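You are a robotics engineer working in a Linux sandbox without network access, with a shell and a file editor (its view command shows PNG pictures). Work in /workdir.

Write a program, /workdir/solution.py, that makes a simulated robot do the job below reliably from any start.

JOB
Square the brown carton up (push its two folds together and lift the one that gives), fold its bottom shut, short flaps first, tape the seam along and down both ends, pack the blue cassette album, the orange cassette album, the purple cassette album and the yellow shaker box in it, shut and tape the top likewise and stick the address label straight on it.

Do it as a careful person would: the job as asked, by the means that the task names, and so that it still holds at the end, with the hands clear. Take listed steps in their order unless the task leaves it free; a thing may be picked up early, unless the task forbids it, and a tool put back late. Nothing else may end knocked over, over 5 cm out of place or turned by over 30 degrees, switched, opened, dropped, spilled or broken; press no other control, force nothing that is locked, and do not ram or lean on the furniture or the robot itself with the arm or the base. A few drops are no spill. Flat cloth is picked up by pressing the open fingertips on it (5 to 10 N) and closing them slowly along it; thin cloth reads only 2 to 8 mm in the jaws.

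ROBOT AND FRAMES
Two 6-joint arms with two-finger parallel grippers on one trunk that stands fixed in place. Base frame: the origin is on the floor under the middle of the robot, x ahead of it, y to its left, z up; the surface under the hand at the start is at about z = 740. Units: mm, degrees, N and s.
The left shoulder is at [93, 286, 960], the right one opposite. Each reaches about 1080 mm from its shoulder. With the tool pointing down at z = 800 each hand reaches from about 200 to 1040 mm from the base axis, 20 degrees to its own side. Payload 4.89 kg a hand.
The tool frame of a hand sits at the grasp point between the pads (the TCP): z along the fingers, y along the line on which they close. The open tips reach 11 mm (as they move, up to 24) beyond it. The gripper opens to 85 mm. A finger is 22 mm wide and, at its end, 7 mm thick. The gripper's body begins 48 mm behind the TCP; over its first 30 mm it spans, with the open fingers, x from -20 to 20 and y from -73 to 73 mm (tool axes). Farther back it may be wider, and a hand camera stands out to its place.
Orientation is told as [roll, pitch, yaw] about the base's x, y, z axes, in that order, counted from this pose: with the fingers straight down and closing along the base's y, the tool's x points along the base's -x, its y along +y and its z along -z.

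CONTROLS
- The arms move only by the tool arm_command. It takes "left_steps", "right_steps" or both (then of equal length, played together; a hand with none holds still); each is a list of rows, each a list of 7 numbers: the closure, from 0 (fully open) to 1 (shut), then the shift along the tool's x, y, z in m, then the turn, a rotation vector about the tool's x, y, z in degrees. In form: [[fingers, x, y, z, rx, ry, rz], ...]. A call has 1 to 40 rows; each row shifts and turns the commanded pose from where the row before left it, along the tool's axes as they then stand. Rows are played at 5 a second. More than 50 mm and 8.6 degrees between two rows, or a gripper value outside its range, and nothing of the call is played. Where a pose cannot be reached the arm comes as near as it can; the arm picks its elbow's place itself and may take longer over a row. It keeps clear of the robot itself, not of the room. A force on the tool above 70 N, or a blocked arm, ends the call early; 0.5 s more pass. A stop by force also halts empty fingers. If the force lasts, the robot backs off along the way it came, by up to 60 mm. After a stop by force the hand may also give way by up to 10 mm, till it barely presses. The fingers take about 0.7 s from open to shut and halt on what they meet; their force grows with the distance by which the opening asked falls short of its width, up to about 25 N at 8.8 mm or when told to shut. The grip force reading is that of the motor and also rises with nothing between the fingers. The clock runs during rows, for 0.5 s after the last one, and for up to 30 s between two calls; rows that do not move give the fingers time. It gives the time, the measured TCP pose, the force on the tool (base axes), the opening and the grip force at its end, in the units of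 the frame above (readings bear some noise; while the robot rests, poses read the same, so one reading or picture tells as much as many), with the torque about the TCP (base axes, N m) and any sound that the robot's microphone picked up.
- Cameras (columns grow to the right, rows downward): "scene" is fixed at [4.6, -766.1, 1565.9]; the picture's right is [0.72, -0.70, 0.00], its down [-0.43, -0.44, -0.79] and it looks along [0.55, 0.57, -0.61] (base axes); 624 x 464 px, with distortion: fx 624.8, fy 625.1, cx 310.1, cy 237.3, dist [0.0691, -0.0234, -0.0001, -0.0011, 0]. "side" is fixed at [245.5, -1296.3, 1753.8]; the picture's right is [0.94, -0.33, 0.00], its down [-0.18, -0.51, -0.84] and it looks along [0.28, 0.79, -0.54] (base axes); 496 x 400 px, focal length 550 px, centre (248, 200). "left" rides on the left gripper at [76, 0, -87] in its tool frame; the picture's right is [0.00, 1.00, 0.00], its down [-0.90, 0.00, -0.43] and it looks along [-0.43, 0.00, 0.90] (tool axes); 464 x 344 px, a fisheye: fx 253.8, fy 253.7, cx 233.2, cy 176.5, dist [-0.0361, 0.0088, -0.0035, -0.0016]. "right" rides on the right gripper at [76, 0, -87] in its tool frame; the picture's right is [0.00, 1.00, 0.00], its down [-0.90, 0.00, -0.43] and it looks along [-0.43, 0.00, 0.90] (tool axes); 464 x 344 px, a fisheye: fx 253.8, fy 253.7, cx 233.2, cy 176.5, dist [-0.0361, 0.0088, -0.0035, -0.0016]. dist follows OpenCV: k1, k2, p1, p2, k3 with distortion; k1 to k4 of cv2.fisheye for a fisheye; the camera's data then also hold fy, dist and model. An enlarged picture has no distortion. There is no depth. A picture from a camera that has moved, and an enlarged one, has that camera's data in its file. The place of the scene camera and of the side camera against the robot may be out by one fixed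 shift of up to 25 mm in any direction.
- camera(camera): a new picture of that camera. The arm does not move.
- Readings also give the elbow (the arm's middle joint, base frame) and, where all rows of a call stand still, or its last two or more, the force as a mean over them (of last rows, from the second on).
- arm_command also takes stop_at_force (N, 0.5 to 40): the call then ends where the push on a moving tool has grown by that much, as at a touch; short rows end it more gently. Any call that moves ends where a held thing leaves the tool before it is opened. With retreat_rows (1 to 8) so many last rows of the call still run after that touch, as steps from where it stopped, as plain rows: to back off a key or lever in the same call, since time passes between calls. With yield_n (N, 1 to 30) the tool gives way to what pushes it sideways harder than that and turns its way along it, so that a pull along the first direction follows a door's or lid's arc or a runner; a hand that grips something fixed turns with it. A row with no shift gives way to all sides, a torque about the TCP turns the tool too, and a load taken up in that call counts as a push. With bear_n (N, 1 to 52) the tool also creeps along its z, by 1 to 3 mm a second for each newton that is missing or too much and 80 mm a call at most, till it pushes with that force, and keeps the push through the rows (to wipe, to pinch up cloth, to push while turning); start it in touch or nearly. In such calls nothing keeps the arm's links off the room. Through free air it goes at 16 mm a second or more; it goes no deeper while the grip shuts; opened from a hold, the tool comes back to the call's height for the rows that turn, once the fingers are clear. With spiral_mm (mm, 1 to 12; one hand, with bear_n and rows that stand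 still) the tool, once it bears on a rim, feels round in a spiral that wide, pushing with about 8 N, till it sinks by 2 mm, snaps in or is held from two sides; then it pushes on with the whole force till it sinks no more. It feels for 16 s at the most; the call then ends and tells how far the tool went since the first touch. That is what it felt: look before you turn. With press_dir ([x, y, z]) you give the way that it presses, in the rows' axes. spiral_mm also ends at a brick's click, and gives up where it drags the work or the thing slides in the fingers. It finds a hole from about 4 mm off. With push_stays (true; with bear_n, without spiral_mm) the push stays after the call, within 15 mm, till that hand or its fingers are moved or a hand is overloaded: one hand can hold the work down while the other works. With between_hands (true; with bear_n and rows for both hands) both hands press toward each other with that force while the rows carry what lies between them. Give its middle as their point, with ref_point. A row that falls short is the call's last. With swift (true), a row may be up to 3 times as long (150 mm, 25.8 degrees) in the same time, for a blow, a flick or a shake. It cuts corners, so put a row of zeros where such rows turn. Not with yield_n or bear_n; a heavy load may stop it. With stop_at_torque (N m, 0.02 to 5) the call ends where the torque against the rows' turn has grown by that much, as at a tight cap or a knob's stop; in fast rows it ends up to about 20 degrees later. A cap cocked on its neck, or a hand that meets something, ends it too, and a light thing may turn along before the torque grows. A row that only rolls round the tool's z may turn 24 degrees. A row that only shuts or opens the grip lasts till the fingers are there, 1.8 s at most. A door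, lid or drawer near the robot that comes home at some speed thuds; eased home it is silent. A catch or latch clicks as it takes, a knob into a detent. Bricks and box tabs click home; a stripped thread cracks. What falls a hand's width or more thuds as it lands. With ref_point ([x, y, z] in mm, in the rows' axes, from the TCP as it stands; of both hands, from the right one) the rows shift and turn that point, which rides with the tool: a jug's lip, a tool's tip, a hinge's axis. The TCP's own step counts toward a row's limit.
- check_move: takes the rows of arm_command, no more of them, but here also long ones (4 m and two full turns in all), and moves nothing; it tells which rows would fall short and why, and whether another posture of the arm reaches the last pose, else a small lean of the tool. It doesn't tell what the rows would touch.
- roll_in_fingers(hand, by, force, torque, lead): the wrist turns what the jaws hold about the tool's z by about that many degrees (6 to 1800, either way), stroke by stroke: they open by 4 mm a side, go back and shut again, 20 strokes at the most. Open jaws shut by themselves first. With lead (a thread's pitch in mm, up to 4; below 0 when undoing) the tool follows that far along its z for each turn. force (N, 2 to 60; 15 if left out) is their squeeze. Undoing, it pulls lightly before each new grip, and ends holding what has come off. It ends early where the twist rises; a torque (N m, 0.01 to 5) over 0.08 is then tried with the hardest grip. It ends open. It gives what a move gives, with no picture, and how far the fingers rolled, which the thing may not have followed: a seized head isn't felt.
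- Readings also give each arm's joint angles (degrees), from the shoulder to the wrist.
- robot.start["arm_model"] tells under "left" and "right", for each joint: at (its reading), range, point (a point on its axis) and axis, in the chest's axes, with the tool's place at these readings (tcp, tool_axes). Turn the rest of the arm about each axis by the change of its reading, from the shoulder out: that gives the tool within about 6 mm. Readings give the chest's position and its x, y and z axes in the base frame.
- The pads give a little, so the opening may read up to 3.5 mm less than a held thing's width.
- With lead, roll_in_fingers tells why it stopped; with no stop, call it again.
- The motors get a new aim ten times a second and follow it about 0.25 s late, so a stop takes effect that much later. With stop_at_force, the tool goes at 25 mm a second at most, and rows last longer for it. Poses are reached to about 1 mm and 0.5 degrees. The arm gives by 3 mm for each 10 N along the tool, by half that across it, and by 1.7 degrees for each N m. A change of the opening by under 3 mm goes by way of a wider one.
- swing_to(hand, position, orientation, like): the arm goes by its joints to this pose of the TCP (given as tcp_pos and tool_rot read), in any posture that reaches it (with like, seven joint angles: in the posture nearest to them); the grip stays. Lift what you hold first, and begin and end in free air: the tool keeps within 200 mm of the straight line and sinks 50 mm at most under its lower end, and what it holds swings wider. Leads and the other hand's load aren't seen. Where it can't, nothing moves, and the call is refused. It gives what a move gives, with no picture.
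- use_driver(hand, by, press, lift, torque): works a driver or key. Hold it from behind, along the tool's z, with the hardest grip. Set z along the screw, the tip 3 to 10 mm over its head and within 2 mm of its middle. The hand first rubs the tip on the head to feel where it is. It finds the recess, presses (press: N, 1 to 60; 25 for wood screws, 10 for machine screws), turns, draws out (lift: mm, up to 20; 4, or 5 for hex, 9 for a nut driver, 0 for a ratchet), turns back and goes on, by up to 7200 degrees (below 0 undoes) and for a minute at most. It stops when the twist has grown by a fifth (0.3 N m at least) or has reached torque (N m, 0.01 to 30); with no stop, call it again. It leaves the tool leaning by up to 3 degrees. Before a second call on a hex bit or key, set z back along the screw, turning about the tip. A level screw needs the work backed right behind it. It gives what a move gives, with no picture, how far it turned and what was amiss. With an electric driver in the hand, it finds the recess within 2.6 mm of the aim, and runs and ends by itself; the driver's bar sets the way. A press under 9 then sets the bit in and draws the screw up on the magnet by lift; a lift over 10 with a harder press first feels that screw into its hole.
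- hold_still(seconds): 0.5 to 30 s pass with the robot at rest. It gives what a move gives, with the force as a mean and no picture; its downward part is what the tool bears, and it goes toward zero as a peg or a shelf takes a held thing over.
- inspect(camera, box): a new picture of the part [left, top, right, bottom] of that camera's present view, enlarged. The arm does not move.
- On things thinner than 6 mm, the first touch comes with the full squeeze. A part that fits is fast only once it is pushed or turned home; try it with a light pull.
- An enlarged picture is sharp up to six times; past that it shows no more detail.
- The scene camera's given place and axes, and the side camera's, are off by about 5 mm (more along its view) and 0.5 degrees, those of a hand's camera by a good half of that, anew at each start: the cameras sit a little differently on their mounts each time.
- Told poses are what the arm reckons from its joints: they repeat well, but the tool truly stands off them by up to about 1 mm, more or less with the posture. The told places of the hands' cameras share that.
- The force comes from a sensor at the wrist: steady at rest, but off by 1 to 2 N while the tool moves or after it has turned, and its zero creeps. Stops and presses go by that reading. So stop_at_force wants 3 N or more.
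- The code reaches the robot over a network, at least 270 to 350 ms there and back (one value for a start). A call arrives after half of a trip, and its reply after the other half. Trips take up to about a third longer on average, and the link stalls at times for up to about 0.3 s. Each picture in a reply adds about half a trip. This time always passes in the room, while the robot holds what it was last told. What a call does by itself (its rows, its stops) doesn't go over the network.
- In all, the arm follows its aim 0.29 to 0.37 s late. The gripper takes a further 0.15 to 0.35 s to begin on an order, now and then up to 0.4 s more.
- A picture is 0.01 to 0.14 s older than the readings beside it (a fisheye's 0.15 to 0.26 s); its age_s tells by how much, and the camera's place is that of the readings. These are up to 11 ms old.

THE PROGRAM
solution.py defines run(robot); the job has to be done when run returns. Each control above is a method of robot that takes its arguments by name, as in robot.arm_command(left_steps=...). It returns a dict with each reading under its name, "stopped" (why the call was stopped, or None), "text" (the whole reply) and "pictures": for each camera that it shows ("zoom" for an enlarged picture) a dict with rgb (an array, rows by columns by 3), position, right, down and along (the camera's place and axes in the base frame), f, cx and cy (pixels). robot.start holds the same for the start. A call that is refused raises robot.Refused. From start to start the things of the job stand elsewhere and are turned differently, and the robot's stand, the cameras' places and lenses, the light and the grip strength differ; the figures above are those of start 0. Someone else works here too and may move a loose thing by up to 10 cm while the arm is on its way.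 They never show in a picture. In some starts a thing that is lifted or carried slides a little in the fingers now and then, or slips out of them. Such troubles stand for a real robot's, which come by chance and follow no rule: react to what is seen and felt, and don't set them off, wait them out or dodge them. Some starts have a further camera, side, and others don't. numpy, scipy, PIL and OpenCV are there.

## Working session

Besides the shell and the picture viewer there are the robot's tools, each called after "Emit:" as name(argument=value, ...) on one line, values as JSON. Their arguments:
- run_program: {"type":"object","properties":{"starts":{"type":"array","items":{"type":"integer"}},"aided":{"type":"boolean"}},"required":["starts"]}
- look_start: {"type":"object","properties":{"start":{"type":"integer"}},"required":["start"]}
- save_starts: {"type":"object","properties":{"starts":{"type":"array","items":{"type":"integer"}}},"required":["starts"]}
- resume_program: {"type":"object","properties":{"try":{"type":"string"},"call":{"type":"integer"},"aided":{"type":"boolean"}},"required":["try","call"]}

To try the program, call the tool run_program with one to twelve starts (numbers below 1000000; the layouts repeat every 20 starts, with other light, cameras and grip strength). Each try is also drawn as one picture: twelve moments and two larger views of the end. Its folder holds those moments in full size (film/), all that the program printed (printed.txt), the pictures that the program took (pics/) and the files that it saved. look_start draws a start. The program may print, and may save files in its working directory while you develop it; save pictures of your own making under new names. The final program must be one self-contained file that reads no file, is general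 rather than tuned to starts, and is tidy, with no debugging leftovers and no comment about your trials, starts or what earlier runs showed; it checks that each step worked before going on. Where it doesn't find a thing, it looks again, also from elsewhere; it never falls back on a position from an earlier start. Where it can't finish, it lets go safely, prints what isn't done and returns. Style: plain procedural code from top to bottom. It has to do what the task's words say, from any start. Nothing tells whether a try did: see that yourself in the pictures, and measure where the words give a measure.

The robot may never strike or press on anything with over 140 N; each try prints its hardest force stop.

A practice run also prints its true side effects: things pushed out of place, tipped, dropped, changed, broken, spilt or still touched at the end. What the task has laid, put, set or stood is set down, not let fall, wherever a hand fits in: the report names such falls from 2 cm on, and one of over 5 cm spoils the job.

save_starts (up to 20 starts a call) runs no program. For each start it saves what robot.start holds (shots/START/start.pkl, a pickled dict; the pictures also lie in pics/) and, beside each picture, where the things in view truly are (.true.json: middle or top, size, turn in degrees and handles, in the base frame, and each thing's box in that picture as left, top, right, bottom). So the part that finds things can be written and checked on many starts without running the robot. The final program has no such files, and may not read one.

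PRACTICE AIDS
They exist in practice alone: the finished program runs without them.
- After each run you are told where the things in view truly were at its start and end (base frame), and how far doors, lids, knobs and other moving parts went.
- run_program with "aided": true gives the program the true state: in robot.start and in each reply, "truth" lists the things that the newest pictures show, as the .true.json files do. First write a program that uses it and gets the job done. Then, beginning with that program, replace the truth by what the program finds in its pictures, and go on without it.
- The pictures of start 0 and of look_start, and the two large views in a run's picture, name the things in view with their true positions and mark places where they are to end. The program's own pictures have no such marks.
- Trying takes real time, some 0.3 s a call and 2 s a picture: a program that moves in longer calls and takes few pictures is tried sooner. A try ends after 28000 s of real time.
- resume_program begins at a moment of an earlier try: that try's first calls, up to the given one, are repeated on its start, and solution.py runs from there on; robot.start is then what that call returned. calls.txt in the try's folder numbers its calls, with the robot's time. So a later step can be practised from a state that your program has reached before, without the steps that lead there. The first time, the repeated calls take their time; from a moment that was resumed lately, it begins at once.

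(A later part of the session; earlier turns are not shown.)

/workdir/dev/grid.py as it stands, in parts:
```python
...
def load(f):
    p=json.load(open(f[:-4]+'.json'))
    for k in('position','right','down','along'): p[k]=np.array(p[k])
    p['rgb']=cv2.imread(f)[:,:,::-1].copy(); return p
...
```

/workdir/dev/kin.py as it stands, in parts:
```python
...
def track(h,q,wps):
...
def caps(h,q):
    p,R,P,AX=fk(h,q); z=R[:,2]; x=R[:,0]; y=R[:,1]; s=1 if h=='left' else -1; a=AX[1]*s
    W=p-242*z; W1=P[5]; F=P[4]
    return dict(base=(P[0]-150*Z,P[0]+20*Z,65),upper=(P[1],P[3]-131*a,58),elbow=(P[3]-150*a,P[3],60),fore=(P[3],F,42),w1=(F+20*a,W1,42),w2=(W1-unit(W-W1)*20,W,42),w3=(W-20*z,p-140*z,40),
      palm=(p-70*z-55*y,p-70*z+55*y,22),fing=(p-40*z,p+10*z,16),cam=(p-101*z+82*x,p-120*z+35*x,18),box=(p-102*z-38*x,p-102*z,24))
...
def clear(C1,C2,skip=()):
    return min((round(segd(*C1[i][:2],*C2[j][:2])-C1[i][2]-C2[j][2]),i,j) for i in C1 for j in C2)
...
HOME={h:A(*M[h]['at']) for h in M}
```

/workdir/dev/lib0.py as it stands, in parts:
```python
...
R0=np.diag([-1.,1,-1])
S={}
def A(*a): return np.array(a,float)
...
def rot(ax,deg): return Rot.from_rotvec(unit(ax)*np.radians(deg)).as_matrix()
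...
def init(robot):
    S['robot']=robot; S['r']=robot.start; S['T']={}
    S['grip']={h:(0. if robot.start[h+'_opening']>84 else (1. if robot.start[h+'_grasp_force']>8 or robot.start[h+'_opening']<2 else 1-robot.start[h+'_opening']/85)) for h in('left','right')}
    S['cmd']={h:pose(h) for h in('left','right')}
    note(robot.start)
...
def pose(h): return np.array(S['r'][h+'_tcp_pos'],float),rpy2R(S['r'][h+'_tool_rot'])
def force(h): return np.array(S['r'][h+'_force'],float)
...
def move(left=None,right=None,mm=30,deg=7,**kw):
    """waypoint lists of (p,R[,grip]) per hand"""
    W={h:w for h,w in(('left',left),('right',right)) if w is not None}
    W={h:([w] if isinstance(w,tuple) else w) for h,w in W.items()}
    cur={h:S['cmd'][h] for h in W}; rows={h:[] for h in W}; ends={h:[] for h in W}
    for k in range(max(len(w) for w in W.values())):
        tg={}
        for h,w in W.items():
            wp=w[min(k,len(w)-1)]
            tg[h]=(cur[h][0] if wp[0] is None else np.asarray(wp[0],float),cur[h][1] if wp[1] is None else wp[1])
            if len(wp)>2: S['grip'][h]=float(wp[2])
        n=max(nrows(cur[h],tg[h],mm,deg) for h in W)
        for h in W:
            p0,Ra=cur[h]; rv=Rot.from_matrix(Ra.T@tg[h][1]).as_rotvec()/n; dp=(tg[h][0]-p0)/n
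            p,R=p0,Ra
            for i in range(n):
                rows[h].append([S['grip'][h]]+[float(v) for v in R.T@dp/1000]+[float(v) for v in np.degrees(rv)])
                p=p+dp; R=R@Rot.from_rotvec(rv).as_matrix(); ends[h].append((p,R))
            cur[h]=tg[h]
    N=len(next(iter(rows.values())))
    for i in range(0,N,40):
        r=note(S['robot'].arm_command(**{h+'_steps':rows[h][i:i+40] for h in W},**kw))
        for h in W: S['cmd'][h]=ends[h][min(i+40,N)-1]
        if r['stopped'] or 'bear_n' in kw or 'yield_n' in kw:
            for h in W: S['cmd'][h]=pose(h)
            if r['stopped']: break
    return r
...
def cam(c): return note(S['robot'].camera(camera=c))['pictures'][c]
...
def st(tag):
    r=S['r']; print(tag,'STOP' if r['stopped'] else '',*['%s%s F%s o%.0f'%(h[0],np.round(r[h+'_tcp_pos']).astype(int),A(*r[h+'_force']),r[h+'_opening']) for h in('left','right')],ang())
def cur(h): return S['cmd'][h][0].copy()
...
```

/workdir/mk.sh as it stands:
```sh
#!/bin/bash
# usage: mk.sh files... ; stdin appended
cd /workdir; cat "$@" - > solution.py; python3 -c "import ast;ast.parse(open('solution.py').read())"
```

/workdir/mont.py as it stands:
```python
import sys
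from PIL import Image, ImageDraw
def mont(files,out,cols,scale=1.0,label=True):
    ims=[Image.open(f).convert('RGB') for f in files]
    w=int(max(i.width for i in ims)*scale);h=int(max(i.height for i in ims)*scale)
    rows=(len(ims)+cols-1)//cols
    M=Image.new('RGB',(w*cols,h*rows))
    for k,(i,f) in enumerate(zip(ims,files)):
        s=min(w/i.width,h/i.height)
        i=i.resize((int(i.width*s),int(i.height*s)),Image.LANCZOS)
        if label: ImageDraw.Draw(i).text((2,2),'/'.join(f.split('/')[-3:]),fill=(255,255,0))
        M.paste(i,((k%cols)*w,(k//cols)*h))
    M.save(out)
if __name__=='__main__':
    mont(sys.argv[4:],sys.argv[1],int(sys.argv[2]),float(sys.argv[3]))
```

View /tmp/a.png

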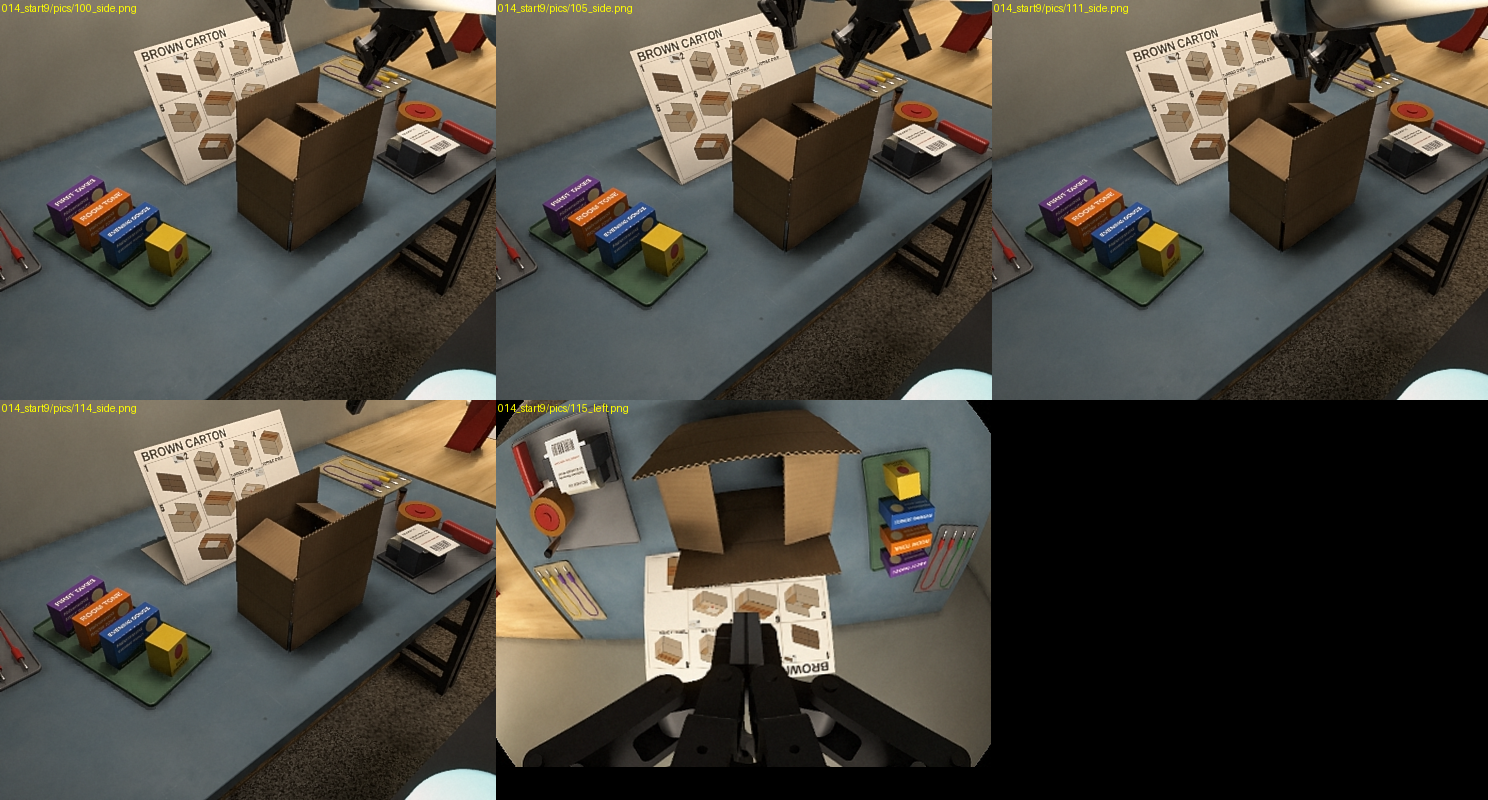

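```bash
cd /workdir; python3 - <<'E'
import sys; sys.path.insert(0,'dev')
from kin import *
np.set_printoptions(precision=0)
for pl,pr in [((442,75,1086),(663,55,1085)),((432,68,1086),(680,68,1086)),((442,68,986),(670,68,986)),((516,66,1043),(591,43,1036))]:
    a,o=track('left',HOME['left'],[(A(*pl),rot(Y,-22)@R0)])[0]; b,o2=track('right',HOME['right'],[(A(*pr),rot(Y,22)@R0)])[0]
    print(a,b,o,o2,clear(caps('left',a),caps('right',b)))
s=open('dev/lib0.py').read()
s=s.replace("""        if r['stopped'] or 'bear_n'""","""        extra=[l for l in r['text'].splitlines() if l.split(':')[0] not in r or l.split(':')[0] not in KNOWN]
        if extra and not (r['stopped'] and 'as was asked' in r['stopped']): print('  !!',' / '.join(extra)[:400])
        if any(np.linalg.norm(pose(h)[0]-S['cmd'][h][0])>25 for h in W) and not r['stopped'] and not kw: raise RuntimeError('fell short %s'%[(h,pose(h)[0],S['cmd'][h][0]) for h in W])
        if r['stopped'] or 'bear_n'""")
s=s.replace("S={}\n","""S={}
KNOWN={'clock','chest position','chest axes'}|{h+k for h in('left','right') for k in('_tcp_pos','_tool_rot','_force','_torque','_opening','_grasp_force','_joint angles','_elbow'," joints allow a turn about the tool's z of")}
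""")
open('dev/lib0.py','w').write(s)
E
head -c 1500 runs/014_start9/printed.txt | head -3; sed -n 70,74p runs/014_start9/calls.txt
```

```text
[ 33.  -6.   0. 111. 124. 102.  31.] [25. 66.  0. -8. 38. 81. 24.] True False (69, 'palm', 'elbow')
[ 34.  -6.   0. 111. 124. 102.  32.] [26. 57.  0. 12. 49. 81. 24.] True False (87, 'palm', 'elbow')
[ 33.   1.   0. 121. 140. 102.  31.] [26. 58.  0. 22. 61. 81. 24.] True True (92, 'w2', 'elbow')
[ 29.   5.   0. 108. 132. 100.  27.] [27. 41.  0. 47. 68. 80. 25.] True True (5, 'box', 'cam')
pre  l[ 442   75 1086] F[-1.4 -0.3  0.7] o0 r[ 663   55 1085] F[-0.3 -0.8 -0.1] o0 bb=-1 bt=0 bw=92 fb=-2 ft=1 lb=70 lw=88 rb=72 rw=88
5  l[ 461   72 1086] F[-1.1 -0.9 -0.5] o0 r[ 644   51 1083] F[-0.1 -0.8 -0.3] o0 bb=-1 bt=0 bw=92 fb=-2 ft=1 lb=70 lw=88 rb=72 rw=88
10  l[ 466   72 1086] F[-1.8 -1.2 -1. ] o0 r[ 639   50 1083] F[ 0.3 -0.4  0. ] o0 bb=-1 bt=0 bw=92 fb=-2 ft=1 lb=70 lw=88 rb=72 rw=88
70 174.5 s camera
71 178.5 s arm_command
72 178.8 s camera
73 180.6 s arm_command
74 181.7 s arm_command
```

```bash
cd /workdir; ./mk.sh dev/lib0.py <<'E'
def run(robot):
    init(robot)
    T=S['T']; C=A(556,68.5,914)
    sg={'left':-1,'right':1}
    RR={h:rot(Y,22*s-4)@R0 for h,s in sg.items()}
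    def lng(h,a,r=45):
        s=sg[h]; a=np.radians(a); d=-X*s*np.sin(a)+Z*np.cos(a); nn=X*s*np.cos(a)+Z*np.sin(a)
        tip=C+X*s*78.8+d*r+nn*1.8; R=RR[h]
        return (tip-R[:,2]*24.5+nn*abs(nn@R[:,0])*10,R,1)
    move(**{h:[(lng(h,0)[0]+Z*50+X*s*15,RR[h],1),(lng(h,0)[0]+X*s*15,RR[h],1)] for h,s in sg.items()}); cam('side'); st('pre')
    for seq in ([0,5],[10],[15],[20],[30],[45],[60],[75,88],[75,60,45,30]):
        move(**{h:[lng(h,a) for a in seq] for h in sg},mm=10); st(seq[-1])
        if seq[-1] in(20,88): cam('side')
        if np.linalg.norm(force('left'))>30: break
    move(**{h:[(cur(h)+Z*60,None)] for h in sg}); cam('side'); st('up'); cam('left')
E
```

```text
(no output)
```

Emit:
resume_program(try="013_start9", call=70, aided=true)

```text
start 9: the program ran to its end; ended at 188 s after 10 calls; force stops 0; side effects: to carton back bottom is still touched; to carton front bottom is still touched; picture: runs/015_start9/film.png
truly, at the start (base frame, mm): brown carton middle [561.0, 154.0, 742.0], turned -88.0 degrees; blue cassette album middle [673.0, 403.0, 780.0], turned -78.0 degrees; brown carton inside top [519.0, 152.0, 821.0], turned -88.0 degrees; orange cassette album middle [745.0, 420.0, 780.0], turned -76.0 degrees; purple cassette album middle [817.0, 438.0, 780.0], turned -74.0 degrees; yellow shaker box middle [600.0, 375.0, 778.0], turned -72.0 degrees; address label middle [469.0, -247.0, 819.0], turned -95.0 degrees; brown carton back wall middle [568.0, -1.0, 751.0], turned to 178.0 degrees (shut 90.0, open 0.0); brown carton right wall middle [569.0, -39.0, 744.0], turned to 2.0 degrees (shut 90.0, open 0.0); brown carton back bottom flap middle [480.0, -5.0, 751.0], turned to 0.0 degrees (shut 90.0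, open 0.0); brown carton right bottom flap middle [486.0, -42.0, 744.0], turned to -0.0 degrees (shut 90.0, open 0.0); brown carton back top flap middle [655.0, 3.0, 751.0], turned to 0.0 degrees (shut 90.0, open 0.0); brown carton right top flap middle [653.0, -35.0, 744.0], turned to -0.0 degrees (shut 90.0, open 0.0); order tray middle [712.0, 412.0, 746.0], turned -76.0 degrees; label feeder middle [495.0, -249.0, 781.0], turned -95.0 degrees; red patch plug middle [788.0, 579.0, 751.0], turned -90.0 degrees
truly, at the end (base frame, mm): brown carton middle [480.0, 69.0, 925.0], turned -92.0 degrees; blue cassette album middle [673.0, 403.0, 780.0], turned -78.0 degrees; brown carton inside top [558.0, 67.0, 969.0], turned -92.0 degrees; orange cassette album middle [745.0, 420.0, 780.0], turned -76.0 degrees; purple cassette album middle [817.0, 438.0, 780.0], turned -74.0 degrees; yellow shaker box middle [600.0, 375.0, 778.0], turned -72.0 degrees; address label middle [469.0, -247.0, 819.0], turned -95.0 degrees; brown carton back bottom flap middle [631.0, 64.0, 1016.0], turned to 8.4 degrees (shut 90.0, open 0.0); brown carton front bottom flap middle [484.0, 69.0, 1012.0], turned to 8.4 degrees (shut 90.0, open 0.0); brown carton back wall middle [639.0, 64.0, 929.0], turned to 90.1 degrees (shut 90.0, open 0.0); brown carton left bottom flap middle [560.0, 146.0, 984.0], turned to 71.0 degrees (shut 90.0, open 0.0); brown carton right bottom flap middle [555.0, -13.0, 983.0], turned to 71.7 degrees (shut 90.0, open 0.0); brown carton left wall middle [563.0, 183.0, 927.0], turned to 89.9 degrees (shut 90.0, open 0.0); brown carton right wall middle [556.0, -50.0, 927.0], turned to 89.9 degrees (shut 90.0, open 0.0); brown carton front top flap middle [483.0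, 69.0, 837.0], turned to -0.0 degrees (shut 90.0, open 0.0); brown carton back top flap middle [641.0, 64.0, 842.0], turned to 0.3 degrees (shut 90.0, open 0.0)
truly, parts that move: brown carton back wall turns from 90 (shut) to 0 (open) degrees: 178 at the start, 90.1 to 178 on the way, 90.1 at the end; brown carton right wall turns from 90 (shut) to 0 (open) degrees: 2 at the start, 2 to 89.9 on the way, 89.9 at the end; brown carton back bottom flap turns from 90 (shut) to 0 (open) degrees: 0 at the start, -1.4 to 8.4 on the way, 8.4 at the end; brown carton right bottom flap turns from 90 (shut) to 0 (open) degrees: -0 at the start, -0 to 71.7 on the way, 71.7 at the end; brown carton back top flap turns from 90 (shut) to 0 (open) degrees: 0 at the start, 0 to 0.3 on the way, 0.3 at the end; brown carton right top flap turns from 90 (shut) to 0 (open) degrees: -0 at the start, -0 to -0 on the way, 0 at the end; brown carton left bottom flap turns from 90 (shut) to 0 (open) degrees: 69.9 at the start, 69.9 to 71 on the way, 71 at the end; brown carton front bottom flap turns from 90 (shut) to 0 (open) degrees: -1.5 at the start, -1.5 to 8.4 on the way, 8.4 at the end
pre  l[441  68 981] F[-1.7 -1.8  0.4] o0 r[669  69 982] F[-0.2 -0.8 -0.2] o0 bb=-1 bt=0 bw=92 fb=-2 ft=1 lb=70 lw=88 rb=72 rw=88
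5  l[459  69 981] F[-5.  -1.2  0.5] o0 r[650  69 983] F[ 4.  -1.1  0.2] o0 bb=5 bt=0 bw=91 fb=5 ft=1 lb=70 lw=89 rb=72 rw=89
10  l[461  68 982] F[-11.2  -0.8  -0.2] o0 r[648  68 983] F[ 9.9 -0.4 -0.7] o0 bb=8 bt=0 bw=90 fb=7 ft=1 lb=70 lw=90 rb=72 rw=90
15  l[462  68 980] F[-24.   -0.9   1.1] o0 r[648  67 985] F[22.2 -0.9 -1.1] o0 bb=8 bt=0 bw=90 fb=8 ft=0 lb=70 lw=90 rb=72 rw=90
20  l[463  67 981] F[-36.1  -0.3   4.5] o0 r[647  67 985] F[34.3 -0.1 -1.3] o0 bb=8 bt=0 bw=90 fb=8 ft=0 lb=70 lw=90 rb=72 rw=90
up  l[ 464   67 1039] F[-35.7  -0.3  -2.8] o0 r[ 648   66 1045] F[35.3 -0.8 -0.2] o0 bb=8 bt=0 bw=90 fb=8 ft=-0 lb=71 lw=90 rb=72 rw=90
```

```bash
cd /workdir; python3 mont.py /tmp/a.png 4 .9 $(ls runs/015_start9/pics/*.png | tail -4)
```

```text
(no output)
```

View /tmp/a.png

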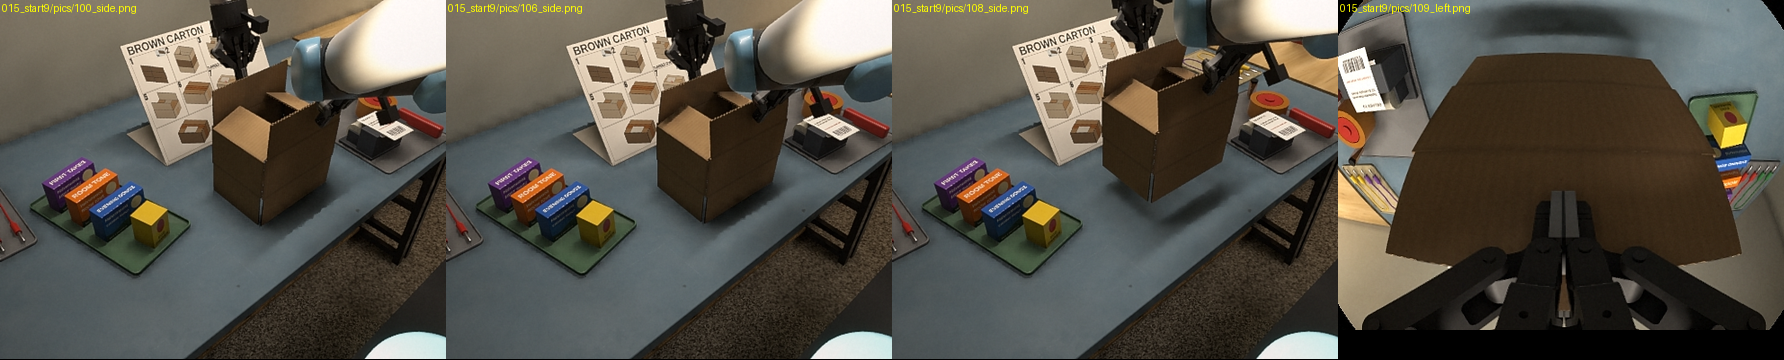

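```bash
cd /workdir
cat > dev/lay.py <<'E'
import sys,glob; sys.path.insert(0,'/workdir/dev')
from lib0 import *
def truth(s):
    T={}
    for f in glob.glob(f'/workdir/shots/{s}/pics/*.true.json'):
        for t in json.load(open(f))['things']: T[t['name']]=t
    return T
def dirv(a): return A(np.cos(np.radians(a)),np.sin(np.radians(a)),0)
def rect(c,yaw,sz):
    u=dirv(yaw); v=np.cross(Z,u); return np.array([A(*c)+u*sz[0]/2*a+v*sz[1]/2*b for a,b in((1,1),(1,-1),(-1,-1),(-1,1))])[:,:2]
def layout(s):
    T=truth(s); i=T['brown carton inside']; e=dirv(i['yaw']); n=np.cross(Z,e); c=A(*i['top'])+42*n+77*e
    o=T['orange cassette album']; ot=A(*o['centre'])-34*np.cross(Z,dirv(o['yaw']))
    l=T.get('address label'); 
    pt=None
    if l: u=dirv(l['yaw']); pt=rect(A(*l['centre'])+72*u+85*np.cross(Z,u),l['yaw'],(280,340))
    return dict(c=c,yaw=i['yaw'],ot=rect(ot,o['yaw'],(170,330)),pt=pt,T=T)
E
python3 - <<'E'
import sys; sys.path.insert(0,'dev')
from lay import *
np.set_printoptions(precision=0)
def dense(P): return np.vstack([P[i]+(P[(i+1)%4]-P[i])*np.linspace(0,1,200)[:,None] for i in range(4)])
for s in range(20):
    L=layout(s); c=L['c'][:2]; e=dirv(L['yaw'])[:2]; n=A(-e[1],e[0])
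    g=[]
    for k,sg in(('ot',-1),('pt',1)):
        if L[k] is None: g.append(None); continue
        P=dense(L[k])-c; m=abs(P@n)<40; g.append(round((sg*P[m]@e).min()-193) if m.any() else 999)
    lf=L['T'].get('carton leaflet'); gun=L['T'].get('red tape gun'); lb=L['T'].get('address label')
    print(s,c,L['yaw'],'gaps',g,'ot ymin',L['ot'][L['ot'][:,1].argmin()],'pt ymax',None if L['pt'] is None else L['pt'][:,1].max().round(),'leaf',lf and (lf['centre'][:2],lf['yaw']),'gun',gun and (gun['handles'][0][:2],gun['yaw']),'lab',lb and (lb['centre'][:2],lb['yaw']))
E
```

```text
0 [688. -41.] -109.0 gaps [43, 35] ot ymin [583. 184.] pt ymax -270.0 leaf None gun None lab ([624.0, -338.0], -90.0)
1 [481. -78.] -105.0 gaps [48, 47] ot ymin [398. 138.] pt ymax -314.0 leaf ([814.0, -132.0], -96.0) gun None lab ([420.0, -386.0], -93.0)
2 [617.  76.] -95.0 gaps [75, 59] ot ymin [864. 320.] pt ymax -170.0 leaf None gun None lab ([558.0, -251.0], -87.0)
3 [675.  49.] -92.0 gaps [18, 14] ot ymin [803. 251.] pt ymax -157.0 leaf None gun None lab ([616.0, -229.0], -89.0)
4 [623.  -8.] -94.0 gaps [45, 4] ot ymin [529. 221.] pt ymax -201.0 leaf None gun None lab ([560.0, -272.0], -92.0)
5 [612.  53.] -100.0 gaps [40, 29] ot ymin [572. 277.] pt ymax -170.0 leaf None gun None lab ([552.0, -242.0], -89.0)
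6 [630. -51.] -82.0 gaps [49, 6] ot ymin [510. 168.] pt ymax -247.0 leaf None gun None lab ([572.0, -324.0], -88.0)
7 [700. 147.] -75.0 gaps [999, 54] ot ymin [1027.  363.] pt ymax -99.0 leaf None gun None lab ([637.0, -171.0], -89.0)
8 [474.  95.] -86.0 gaps [77, 5] ot ymin [638. 303.] pt ymax -105.0 leaf ([810.0, 68.0], -85.0) gun None lab ([407.0, -173.0], -90.0)
9 [564.  77.] -88.0 gaps [19, 67] ot ymin [572. 289.] pt ymax -172.0 leaf None gun None lab ([469.0, -247.0], -95.0)
10 [634. 112.] -89.0 gaps [23, 19] ot ymin [595. 327.] pt ymax -101.0 leaf None gun None lab ([576.0, -169.0], -90.0)
11 [519.  51.] -90.0 gaps [34, 8] ot ymin [627. 269.] pt ymax -144.0 leaf None gun None lab ([475.0, -221.0], -88.0)
12 [602. -58.] -99.0 gaps [83, 9] ot ymin [480. 215.] pt ymax -257.0 leaf None gun None lab ([507.0, -328.0], -92.0)
13 [515.  83.] -90.0 gaps [50, 43] ot ymin [671. 316.] pt ymax -147.0 leaf None gun None lab ([432.0, -219.0], -93.0)
14 [691. -62.] -89.0 gaps [48, 20] ot ymin [686. 178.] pt ymax -276.0 leaf None gun None lab ([614.0, -344.0], -90.0)
15 [590.  56.] -105.0 gaps [30, 55] ot ymin [781. 272.] pt ymax -189.0 leaf None gun None lab ([508.0, -260.0], -92.0)
16 [604.  77.] -77.0 gaps [64, 28] ot ymin [557. 330.] pt ymax -142.0 leaf None gun None lab ([505.0, -219.0], -88.0)
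17 [519. 101.] -90.0 gaps [22, 28] ot ymin [405. 315.] pt ymax -120.0 leaf None gun None lab ([474.0, -188.0], -90.0)
18 [680.  26.] -84.0 gaps [36, 35] ot ymin [879. 238.] pt ymax -198.0 leaf None gun None lab ([603.0, -275.0], -88.0)
19 [492. 116.] -71.0 gaps [24, 38] ot ymin [450. 332.] pt ymax -115.0 leaf None gun None lab ([415.0, -183.0], -90.0)
```

```bash
cd /workdir; ls; cat dev/lib0.py
```

```text
dev
mk.sh
mont.py
pics
runs
shots
solution.py
start0
import numpy as np, cv2, json, pickle
from scipy.spatial.transform import Rotation as Rot
np.set_printoptions(precision=1,suppress=True,linewidth=200)
R0=np.diag([-1.,1,-1])
S={}
KNOWN={'clock','chest position','chest axes'}|{h+k for h in('left','right') for k in('_tcp_pos','_tool_rot','_force','_torque','_opening','_grasp_force','_joint angles','_elbow'," joints allow a turn about the tool's z of")}
def A(*a): return np.array(a,float)
def unit(v): v=np.asarray(v,float); return v/np.linalg.norm(v)
def rot(ax,deg): return Rot.from_rotvec(unit(ax)*np.radians(deg)).as_matrix()
def rpy2R(rpy): return Rot.from_euler('xyz',rpy,degrees=True).as_matrix()@R0
def R2rpy(R): return Rot.from_matrix(R@R0).as_euler('xyz',degrees=True)
def frame(z,y=None,x=None):
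    z=unit(z)
    if y is not None:
        y=np.asarray(y,float); y=unit(y-z*(y@z)); return np.column_stack([np.cross(y,z),y,z])
    x=np.asarray(x,float); x=unit(x-z*(x@z)); return np.column_stack([x,np.cross(z,x),z])
X,Y,Z=np.eye(3)
def init(robot):
    S['robot']=robot; S['r']=robot.start; S['T']={}
    S['grip']={h:(0. if robot.start[h+'_opening']>84 else (1. if robot.start[h+'_grasp_force']>8 or robot.start[h+'_opening']<2 else 1-robot.start[h+'_opening']/85)) for h in('left','right')}
    S['cmd']={h:pose(h) for h in('left','right')}
    note(robot.start)
def note(r):
    if 'left_tcp_pos' in r: S['r']=r
    for t in r.get('truth',[]) or []: S['T'][t['name']]=t
    return r
def pose(h): return np.array(S['r'][h+'_tcp_pos'],float),rpy2R(S['r'][h+'_tool_rot'])
def force(h): return np.array(S['r'][h+'_force'],float)
def state(tag=''):
    r=S['r']
    print(tag,'t=%.1f'%r['clock'],'STOP:'+str(r['stopped'])[:75] if r['stopped'] else '',*['| %s %s %s F%s o%.1f'%(h[0],A(*r[h+'_tcp_pos']),A(*r[h+'_tool_rot']),A(*r[h+'_force']),r[h+'_opening']) for h in('left','right')], r.get('sound',''))
def swing(h,p,R,like=None):
    kw={} if like is None else {'like':list(like)}
    r=note(S['robot'].swing_to(hand=h,position=[float(v) for v in p],orientation=[float(v) for v in R2rpy(R)],**kw))
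    S['cmd'][h]=pose(h); return r
def nrows(a,b,mm,deg):
    return max(1,int(np.ceil(max(np.linalg.norm(b[0]-a[0])/mm,np.degrees(Rot.from_matrix(a[1].T@b[1]).magnitude())/deg)-1e-6)))
def move(left=None,right=None,mm=30,deg=7,**kw):
    """waypoint lists of (p,R[,grip]) per hand"""
    W={h:w for h,w in(('left',left),('right',right)) if w is not None}
    W={h:([w] if isinstance(w,tuple) else w) for h,w in W.items()}
    cur={h:S['cmd'][h] for h in W}; rows={h:[] for h in W}; ends={h:[] for h in W}
    for k in range(max(len(w) for w in W.values())):
        tg={}
        for h,w in W.items():
            wp=w[min(k,len(w)-1)]
            tg[h]=(cur[h][0] if wp[0] is None else np.asarray(wp[0],float),cur[h][1] if wp[1] is None else wp[1])
            if len(wp)>2: S['grip'][h]=float(wp[2])
        n=max(nrows(cur[h],tg[h],mm,deg) for h in W)
        for h in W:
            p0,Ra=cur[h]; rv=Rot.from_matrix(Ra.T@tg[h][1]).as_rotvec()/n; dp=(tg[h][0]-p0)/n
            p,R=p0,Ra
            for i in range(n):
                rows[h].append([S['grip'][h]]+[float(v) for v in R.T@dp/1000]+[float(v) for v in np.degrees(rv)])
                p=p+dp; R=R@Rot.from_rotvec(rv).as_matrix(); ends[h].append((p,R))
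            cur[h]=tg[h]
    N=len(next(iter(rows.values())))
    for i in range(0,N,40):
        r=note(S['robot'].arm_command(**{h+'_steps':rows[h][i:i+40] for h in W},**kw))
        for h in W: S['cmd'][h]=ends[h][min(i+40,N)-1]
        extra=[l for l in r['text'].splitlines() if l.split(':')[0] not in r or l.split(':')[0] not in KNOWN]
        if extra and not (r['stopped'] and 'as was asked' in r['stopped']): print('  !!',' / '.join(extra)[:400])
        if any(np.linalg.norm(pose(h)[0]-S['cmd'][h][0])>25 for h in W) and not r['stopped'] and not kw: raise RuntimeError('fell short %s'%[(h,pose(h)[0],S['cmd'][h][0]) for h in W])
        if r['stopped'] or 'bear_n' in kw or 'yield_n' in kw:
            for h in W: S['cmd'][h]=pose(h)
            if r['stopped']: break
    return r
def go(h,p=None,R=None,g=None,**kw):
    return move(**{h:[(p,R) if g is None else (p,R,g)]},**kw)
def grip(h,g): return go(h,g=g)
def cam(c): return note(S['robot'].camera(camera=c))['pictures'][c]
def zoom(c,box): return note(S['robot'].inspect(camera=c,box=[int(v) for v in box]))['pictures']['zoom']
def project(pic,P):
    P=np.atleast_2d(P)-np.asarray(pic['position']); x=P@pic['right']; y=P@pic['down']; z=P@pic['along']
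    m=pic.get('model')
    if m=='fisheye':
        r=np.hypot(x,y)+1e-9; t=np.arctan2(r,z); k=pic['dist']; s=t*(1+k[0]*t**2+k[1]*t**4+k[2]*t**6+k[3]*t**8)/r; x,y=x*s,y*s
    else:
        x,y=x/z,y/z
        if m:
            k1,k2,p1,p2,k3=pic['dist']; r2=x*x+y*y; s=1+k1*r2+k2*r2**2+k3*r2**3
            x,y=x*s+2*p1*x*y+p2*(r2+2*x*x),y*s+p1*(r2+2*y*y)+2*p2*x*y
    return np.stack([pic['cx']+pic['f']*x,pic['cy']+pic.get('fy',pic['f'])*y],-1)
CAMP=A(76,0,-87); CAMA=np.column_stack([A(0,1,0),A(-.9025,0,-.4307),A(-.4307,0,.9025)])
def campose(target,direction,dist,rightv):
    a=unit(direction); r=np.asarray(rightv,float); r=unit(r-a*(r@a)); R=np.column_stack([r,np.cross(a,r),a])@CAMA.T
    R=Rot.from_matrix(R).as_matrix()
    return np.asarray(target)-a*dist-R@CAMP,R
def zoomat(c,P,half,pic=None):
    pic=pic or cam(c); u,v=project(pic,P)[0]; H,W=pic['rgb'].shape[:2]
    hv=half*H/W
    return zoom(c,[max(0,u-half),max(0,v-hv),min(W,u+half),min(H,v+hv)])
def tr(*names):
    for n,t in S['T'].items():
        if any(k in n for k in names): print('   ',n,{k:v for k,v in t.items() if k not in('name','moves','shut_open')})
def angles():
    print('    ang',{n[13:]:t['now'] for n,t in S['T'].items() if 'now' in t and 'carton' in n})
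def ang():
    return ' '.join('%s=%.0f'%(''.join(w[0] for w in n.split()[2:]).replace('f','',0)[:2],t['now']) for n,t in sorted(S['T'].items()) if 'now' in t and 'carton' in n and any(t2['name']==n for t2 in S['r'].get('truth',[])))
def st(tag):
    r=S['r']; print(tag,'STOP' if r['stopped'] else '',*['%s%s F%s o%.0f'%(h[0],np.round(r[h+'_tcp_pos']).astype(int),A(*r[h+'_force']),r[h+'_opening']) for h in('left','right')],ang())
def cur(h): return S['cmd'][h][0].copy()
def curR(h): return S['cmd'][h][1].copy()
```

```bash
cd /workdir; cat dev/kin.py; cat dev/lay.py; cat dev/grid.py; cat mk.sh; cat mont.py; ls dev; ls tries 2>/dev/null
```

```text
import sys; sys.path.insert(0,'/workdir/dev')
from lib0 import *
M=pickle.load(open('/workdir/shots/0/start.pkl','rb'))['arm_model']
def rodr(a,t):
    K=np.array([[0,-a[2],a[1]],[a[2],0,-a[0]],[-a[1],a[0],0]]); return np.eye(3)+np.sin(t)*K+(1-np.cos(t))*K@K
def fk(h,q):
    m=M[h]; R=np.eye(3); t=A(0,0,960); P=[];AX=[]
    for i in range(7):
        a=A(*m['axis'][i]); p=A(*m['point'][i]); P.append(R@p+t); AX.append(R@a)
        if i==2: continue
        Q=rodr(unit(a),np.radians(q[i]-m['at'][i])); t=t+R@(p-Q@p); R=R@Q
    return R@A(*m['tcp'])+t,R@np.array(m['tool_axes']).T,np.array(P),np.array(AX)
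def ik(h,p,R,q):
    q=np.array(q,float)
    for it in range(40):
        pp,RR,P,AX=fk(h,q); e=np.r_[(p-pp)/300,Rot.from_matrix(R@RR.T).as_rotvec()]
        if np.linalg.norm(e)<1e-3: return q,True
        J=np.vstack([np.cross(AX,pp-P).T/300,AX.T]); d=J.T@np.linalg.solve(J@J.T+1e-4*np.eye(6),e)
        q+=np.degrees(d*min(1,.3/np.abs(d).max()))
    return q,False
def track(h,q,wps):
    out=[]; p0,Ra=fk(h,q)[:2]
    for p,R in wps:
        n=nrows((p0,Ra),(p,R),40,10); rv=Rot.from_matrix(Ra.T@R).as_rotvec(); ok=True
        for i in range(1,n+1):
            q,o=ik(h,p0+(p-p0)*i/n,Ra@Rot.from_rotvec(rv*i/n).as_matrix(),q); ok&=o
            rg=np.array(M[h]['range']); ok&=bool(np.all(q>=rg[:,0]-1e-6) and np.all(q<=rg[:,1]+1e-6))
        out.append((q,ok)); p0,Ra=p,R
    return out
def caps(h,q):
    p,R,P,AX=fk(h,q); z=R[:,2]; x=R[:,0]; y=R[:,1]; s=1 if h=='left' else -1; a=AX[1]*s
    W=p-242*z; W1=P[5]; F=P[4]
    return dict(base=(P[0]-150*Z,P[0]+20*Z,65),upper=(P[1],P[3]-131*a,58),elbow=(P[3]-150*a,P[3],60),fore=(P[3],F,42),w1=(F+20*a,W1,42),w2=(W1-unit(W-W1)*20,W,42),w3=(W-20*z,p-140*z,40),
      palm=(p-70*z-55*y,p-70*z+55*y,22),fing=(p-40*z,p+10*z,16),cam=(p-101*z+82*x,p-120*z+35*x,18),box=(p-102*z-38*x,p-102*z,24))
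def segd(a,b,c,d):
    s=np.linspace(0,1,12)[:,None]; P=a+(b-a)*s; t=np.clip((P-c)@(d-c)/((d-c)@(d-c)+1e-9),0,1)[:,None]
    return np.linalg.norm(P-c-(d-c)*t,axis=1).min()
def clear(C1,C2,skip=()):
    return min((round(segd(*C1[i][:2],*C2[j][:2])-C1[i][2]-C2[j][2]),i,j) for i in C1 for j in C2)
def selfclear(C):
    return min(clear({k:C[k] for k in('base','upper')},{k:C[k] for k in('w1','w2','w3','palm','cam')}),clear({'fore':C['fore']},{k:C[k] for k in('w3','palm','cam','fing')}))
HOME={h:A(*M[h]['at']) for h in M}
import sys,glob; sys.path.insert(0,'/workdir/dev')
from lib0 import *
def truth(s):
    T={}
    for f in glob.glob(f'/workdir/shots/{s}/pics/*.true.json'):
        for t in json.load(open(f))['things']: T[t['name']]=t
    return T
def dirv(a): return A(np.cos(np.radians(a)),np.sin(np.radians(a)),0)
def rect(c,yaw,sz):
    u=dirv(yaw); v=np.cross(Z,u); return np.array([A(*c)+u*sz[0]/2*a+v*sz[1]/2*b for a,b in((1,1),(1,-1),(-1,-1),(-1,1))])[:,:2]
def layout(s):
    T=truth(s); i=T['brown carton inside']; e=dirv(i['yaw']); n=np.cross(Z,e); c=A(*i['top'])+42*n+77*e
    o=T['orange cassette album']; ot=A(*o['centre'])-34*np.cross(Z,dirv(o['yaw']))
    l=T.get('address label'); 
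    pt=None
    if l: u=dirv(l['yaw']); pt=rect(A(*l['centre'])+72*u+85*np.cross(Z,u),l['yaw'],(280,340))
    return dict(c=c,yaw=i['yaw'],ot=rect(ot,o['yaw'],(170,330)),pt=pt,T=T)
import sys,json,numpy as np,cv2
sys.path.insert(0,'/workdir/dev')
from lib0 import *
def load(f):
    p=json.load(open(f[:-4]+'.json'))
    for k in('position','right','down','along'): p[k]=np.array(p[k])
    p['rgb']=cv2.imread(f)[:,:,::-1].copy(); return p
def ortho(pic,o,u,v,ur,vr,s=2,step=20):
    us=np.arange(ur[0],ur[1],1/s); vs=np.arange(vr[1],vr[0],-1/s)
    U,V=np.meshgrid(us,vs); P=o+U[...,None]*u+V[...,None]*v
    q=project(pic,P.reshape(-1,3)).reshape(*U.shape,2).astype(np.float32)
    im=cv2.remap(pic['rgb'],q[...,0],q[...,1],cv2.INTER_LINEAR)
    if step:
        ov=im.copy()
        for a in range(int(np.ceil(ur[0]/step))*step,int(ur[1]),step):
            x=int((a-ur[0])*s); cv2.line(ov,(x,0),(x,im.shape[0]),(0,255,255),1)
        for a in range(int(np.ceil(vr[0]/step))*step,int(vr[1]),step):
            y=int((vr[1]-a)*s); cv2.line(ov,(0,y),(im.shape[1],y),(0,255,255),1)
        im=cv2.addWeighted(im,.78,ov,.22,0)
        for a in range(int(np.ceil(ur[0]/step))*step,int(ur[1]),step): cv2.putText(im,str(a),(int((a-ur[0])*s),10),0,.33,(255,255,0))
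        for a in range(int(np.ceil(vr[0]/step))*step,int(vr[1]),step): cv2.putText(im,str(a),(0,int((vr[1]-a)*s)),0,.33,(255,255,0))
    return im
def save(f,im): cv2.imwrite(f,im[:,:,::-1])
def gam(im,g=.55): return (255*(im/255.)**g).astype(np.uint8)
#!/bin/bash
# usage: mk.sh files... ; stdin appended
cd /workdir; cat "$@" - > solution.py; python3 -c "import ast;ast.parse(open('solution.py').read())"
import sys
from PIL import Image, ImageDraw
def mont(files,out,cols,scale=1.0,label=True):
    ims=[Image.open(f).convert('RGB') for f in files]
    w=int(max(i.width for i in ims)*scale);h=int(max(i.height for i in ims)*scale)
    rows=(len(ims)+cols-1)//cols
    M=Image.new('RGB',(w*cols,h*rows))
    for k,(i,f) in enumerate(zip(ims,files)):
        s=min(w/i.width,h/i.height)
        i=i.resize((int(i.width*s),int(i.height*s)),Image.LANCZOS)
        if label: ImageDraw.Draw(i).text((2,2),'/'.join(f.split('/')[-3:]),fill=(255,255,0))
        M.paste(i,((k%cols)*w,(k//cols)*h))
    M.save(out)
if __name__=='__main__':
    mont(sys.argv[4:],sys.argv[1],int(sys.argv[2]),float(sys.argv[3]))
grid.py
kin.py
lay.py
lib0.py
```

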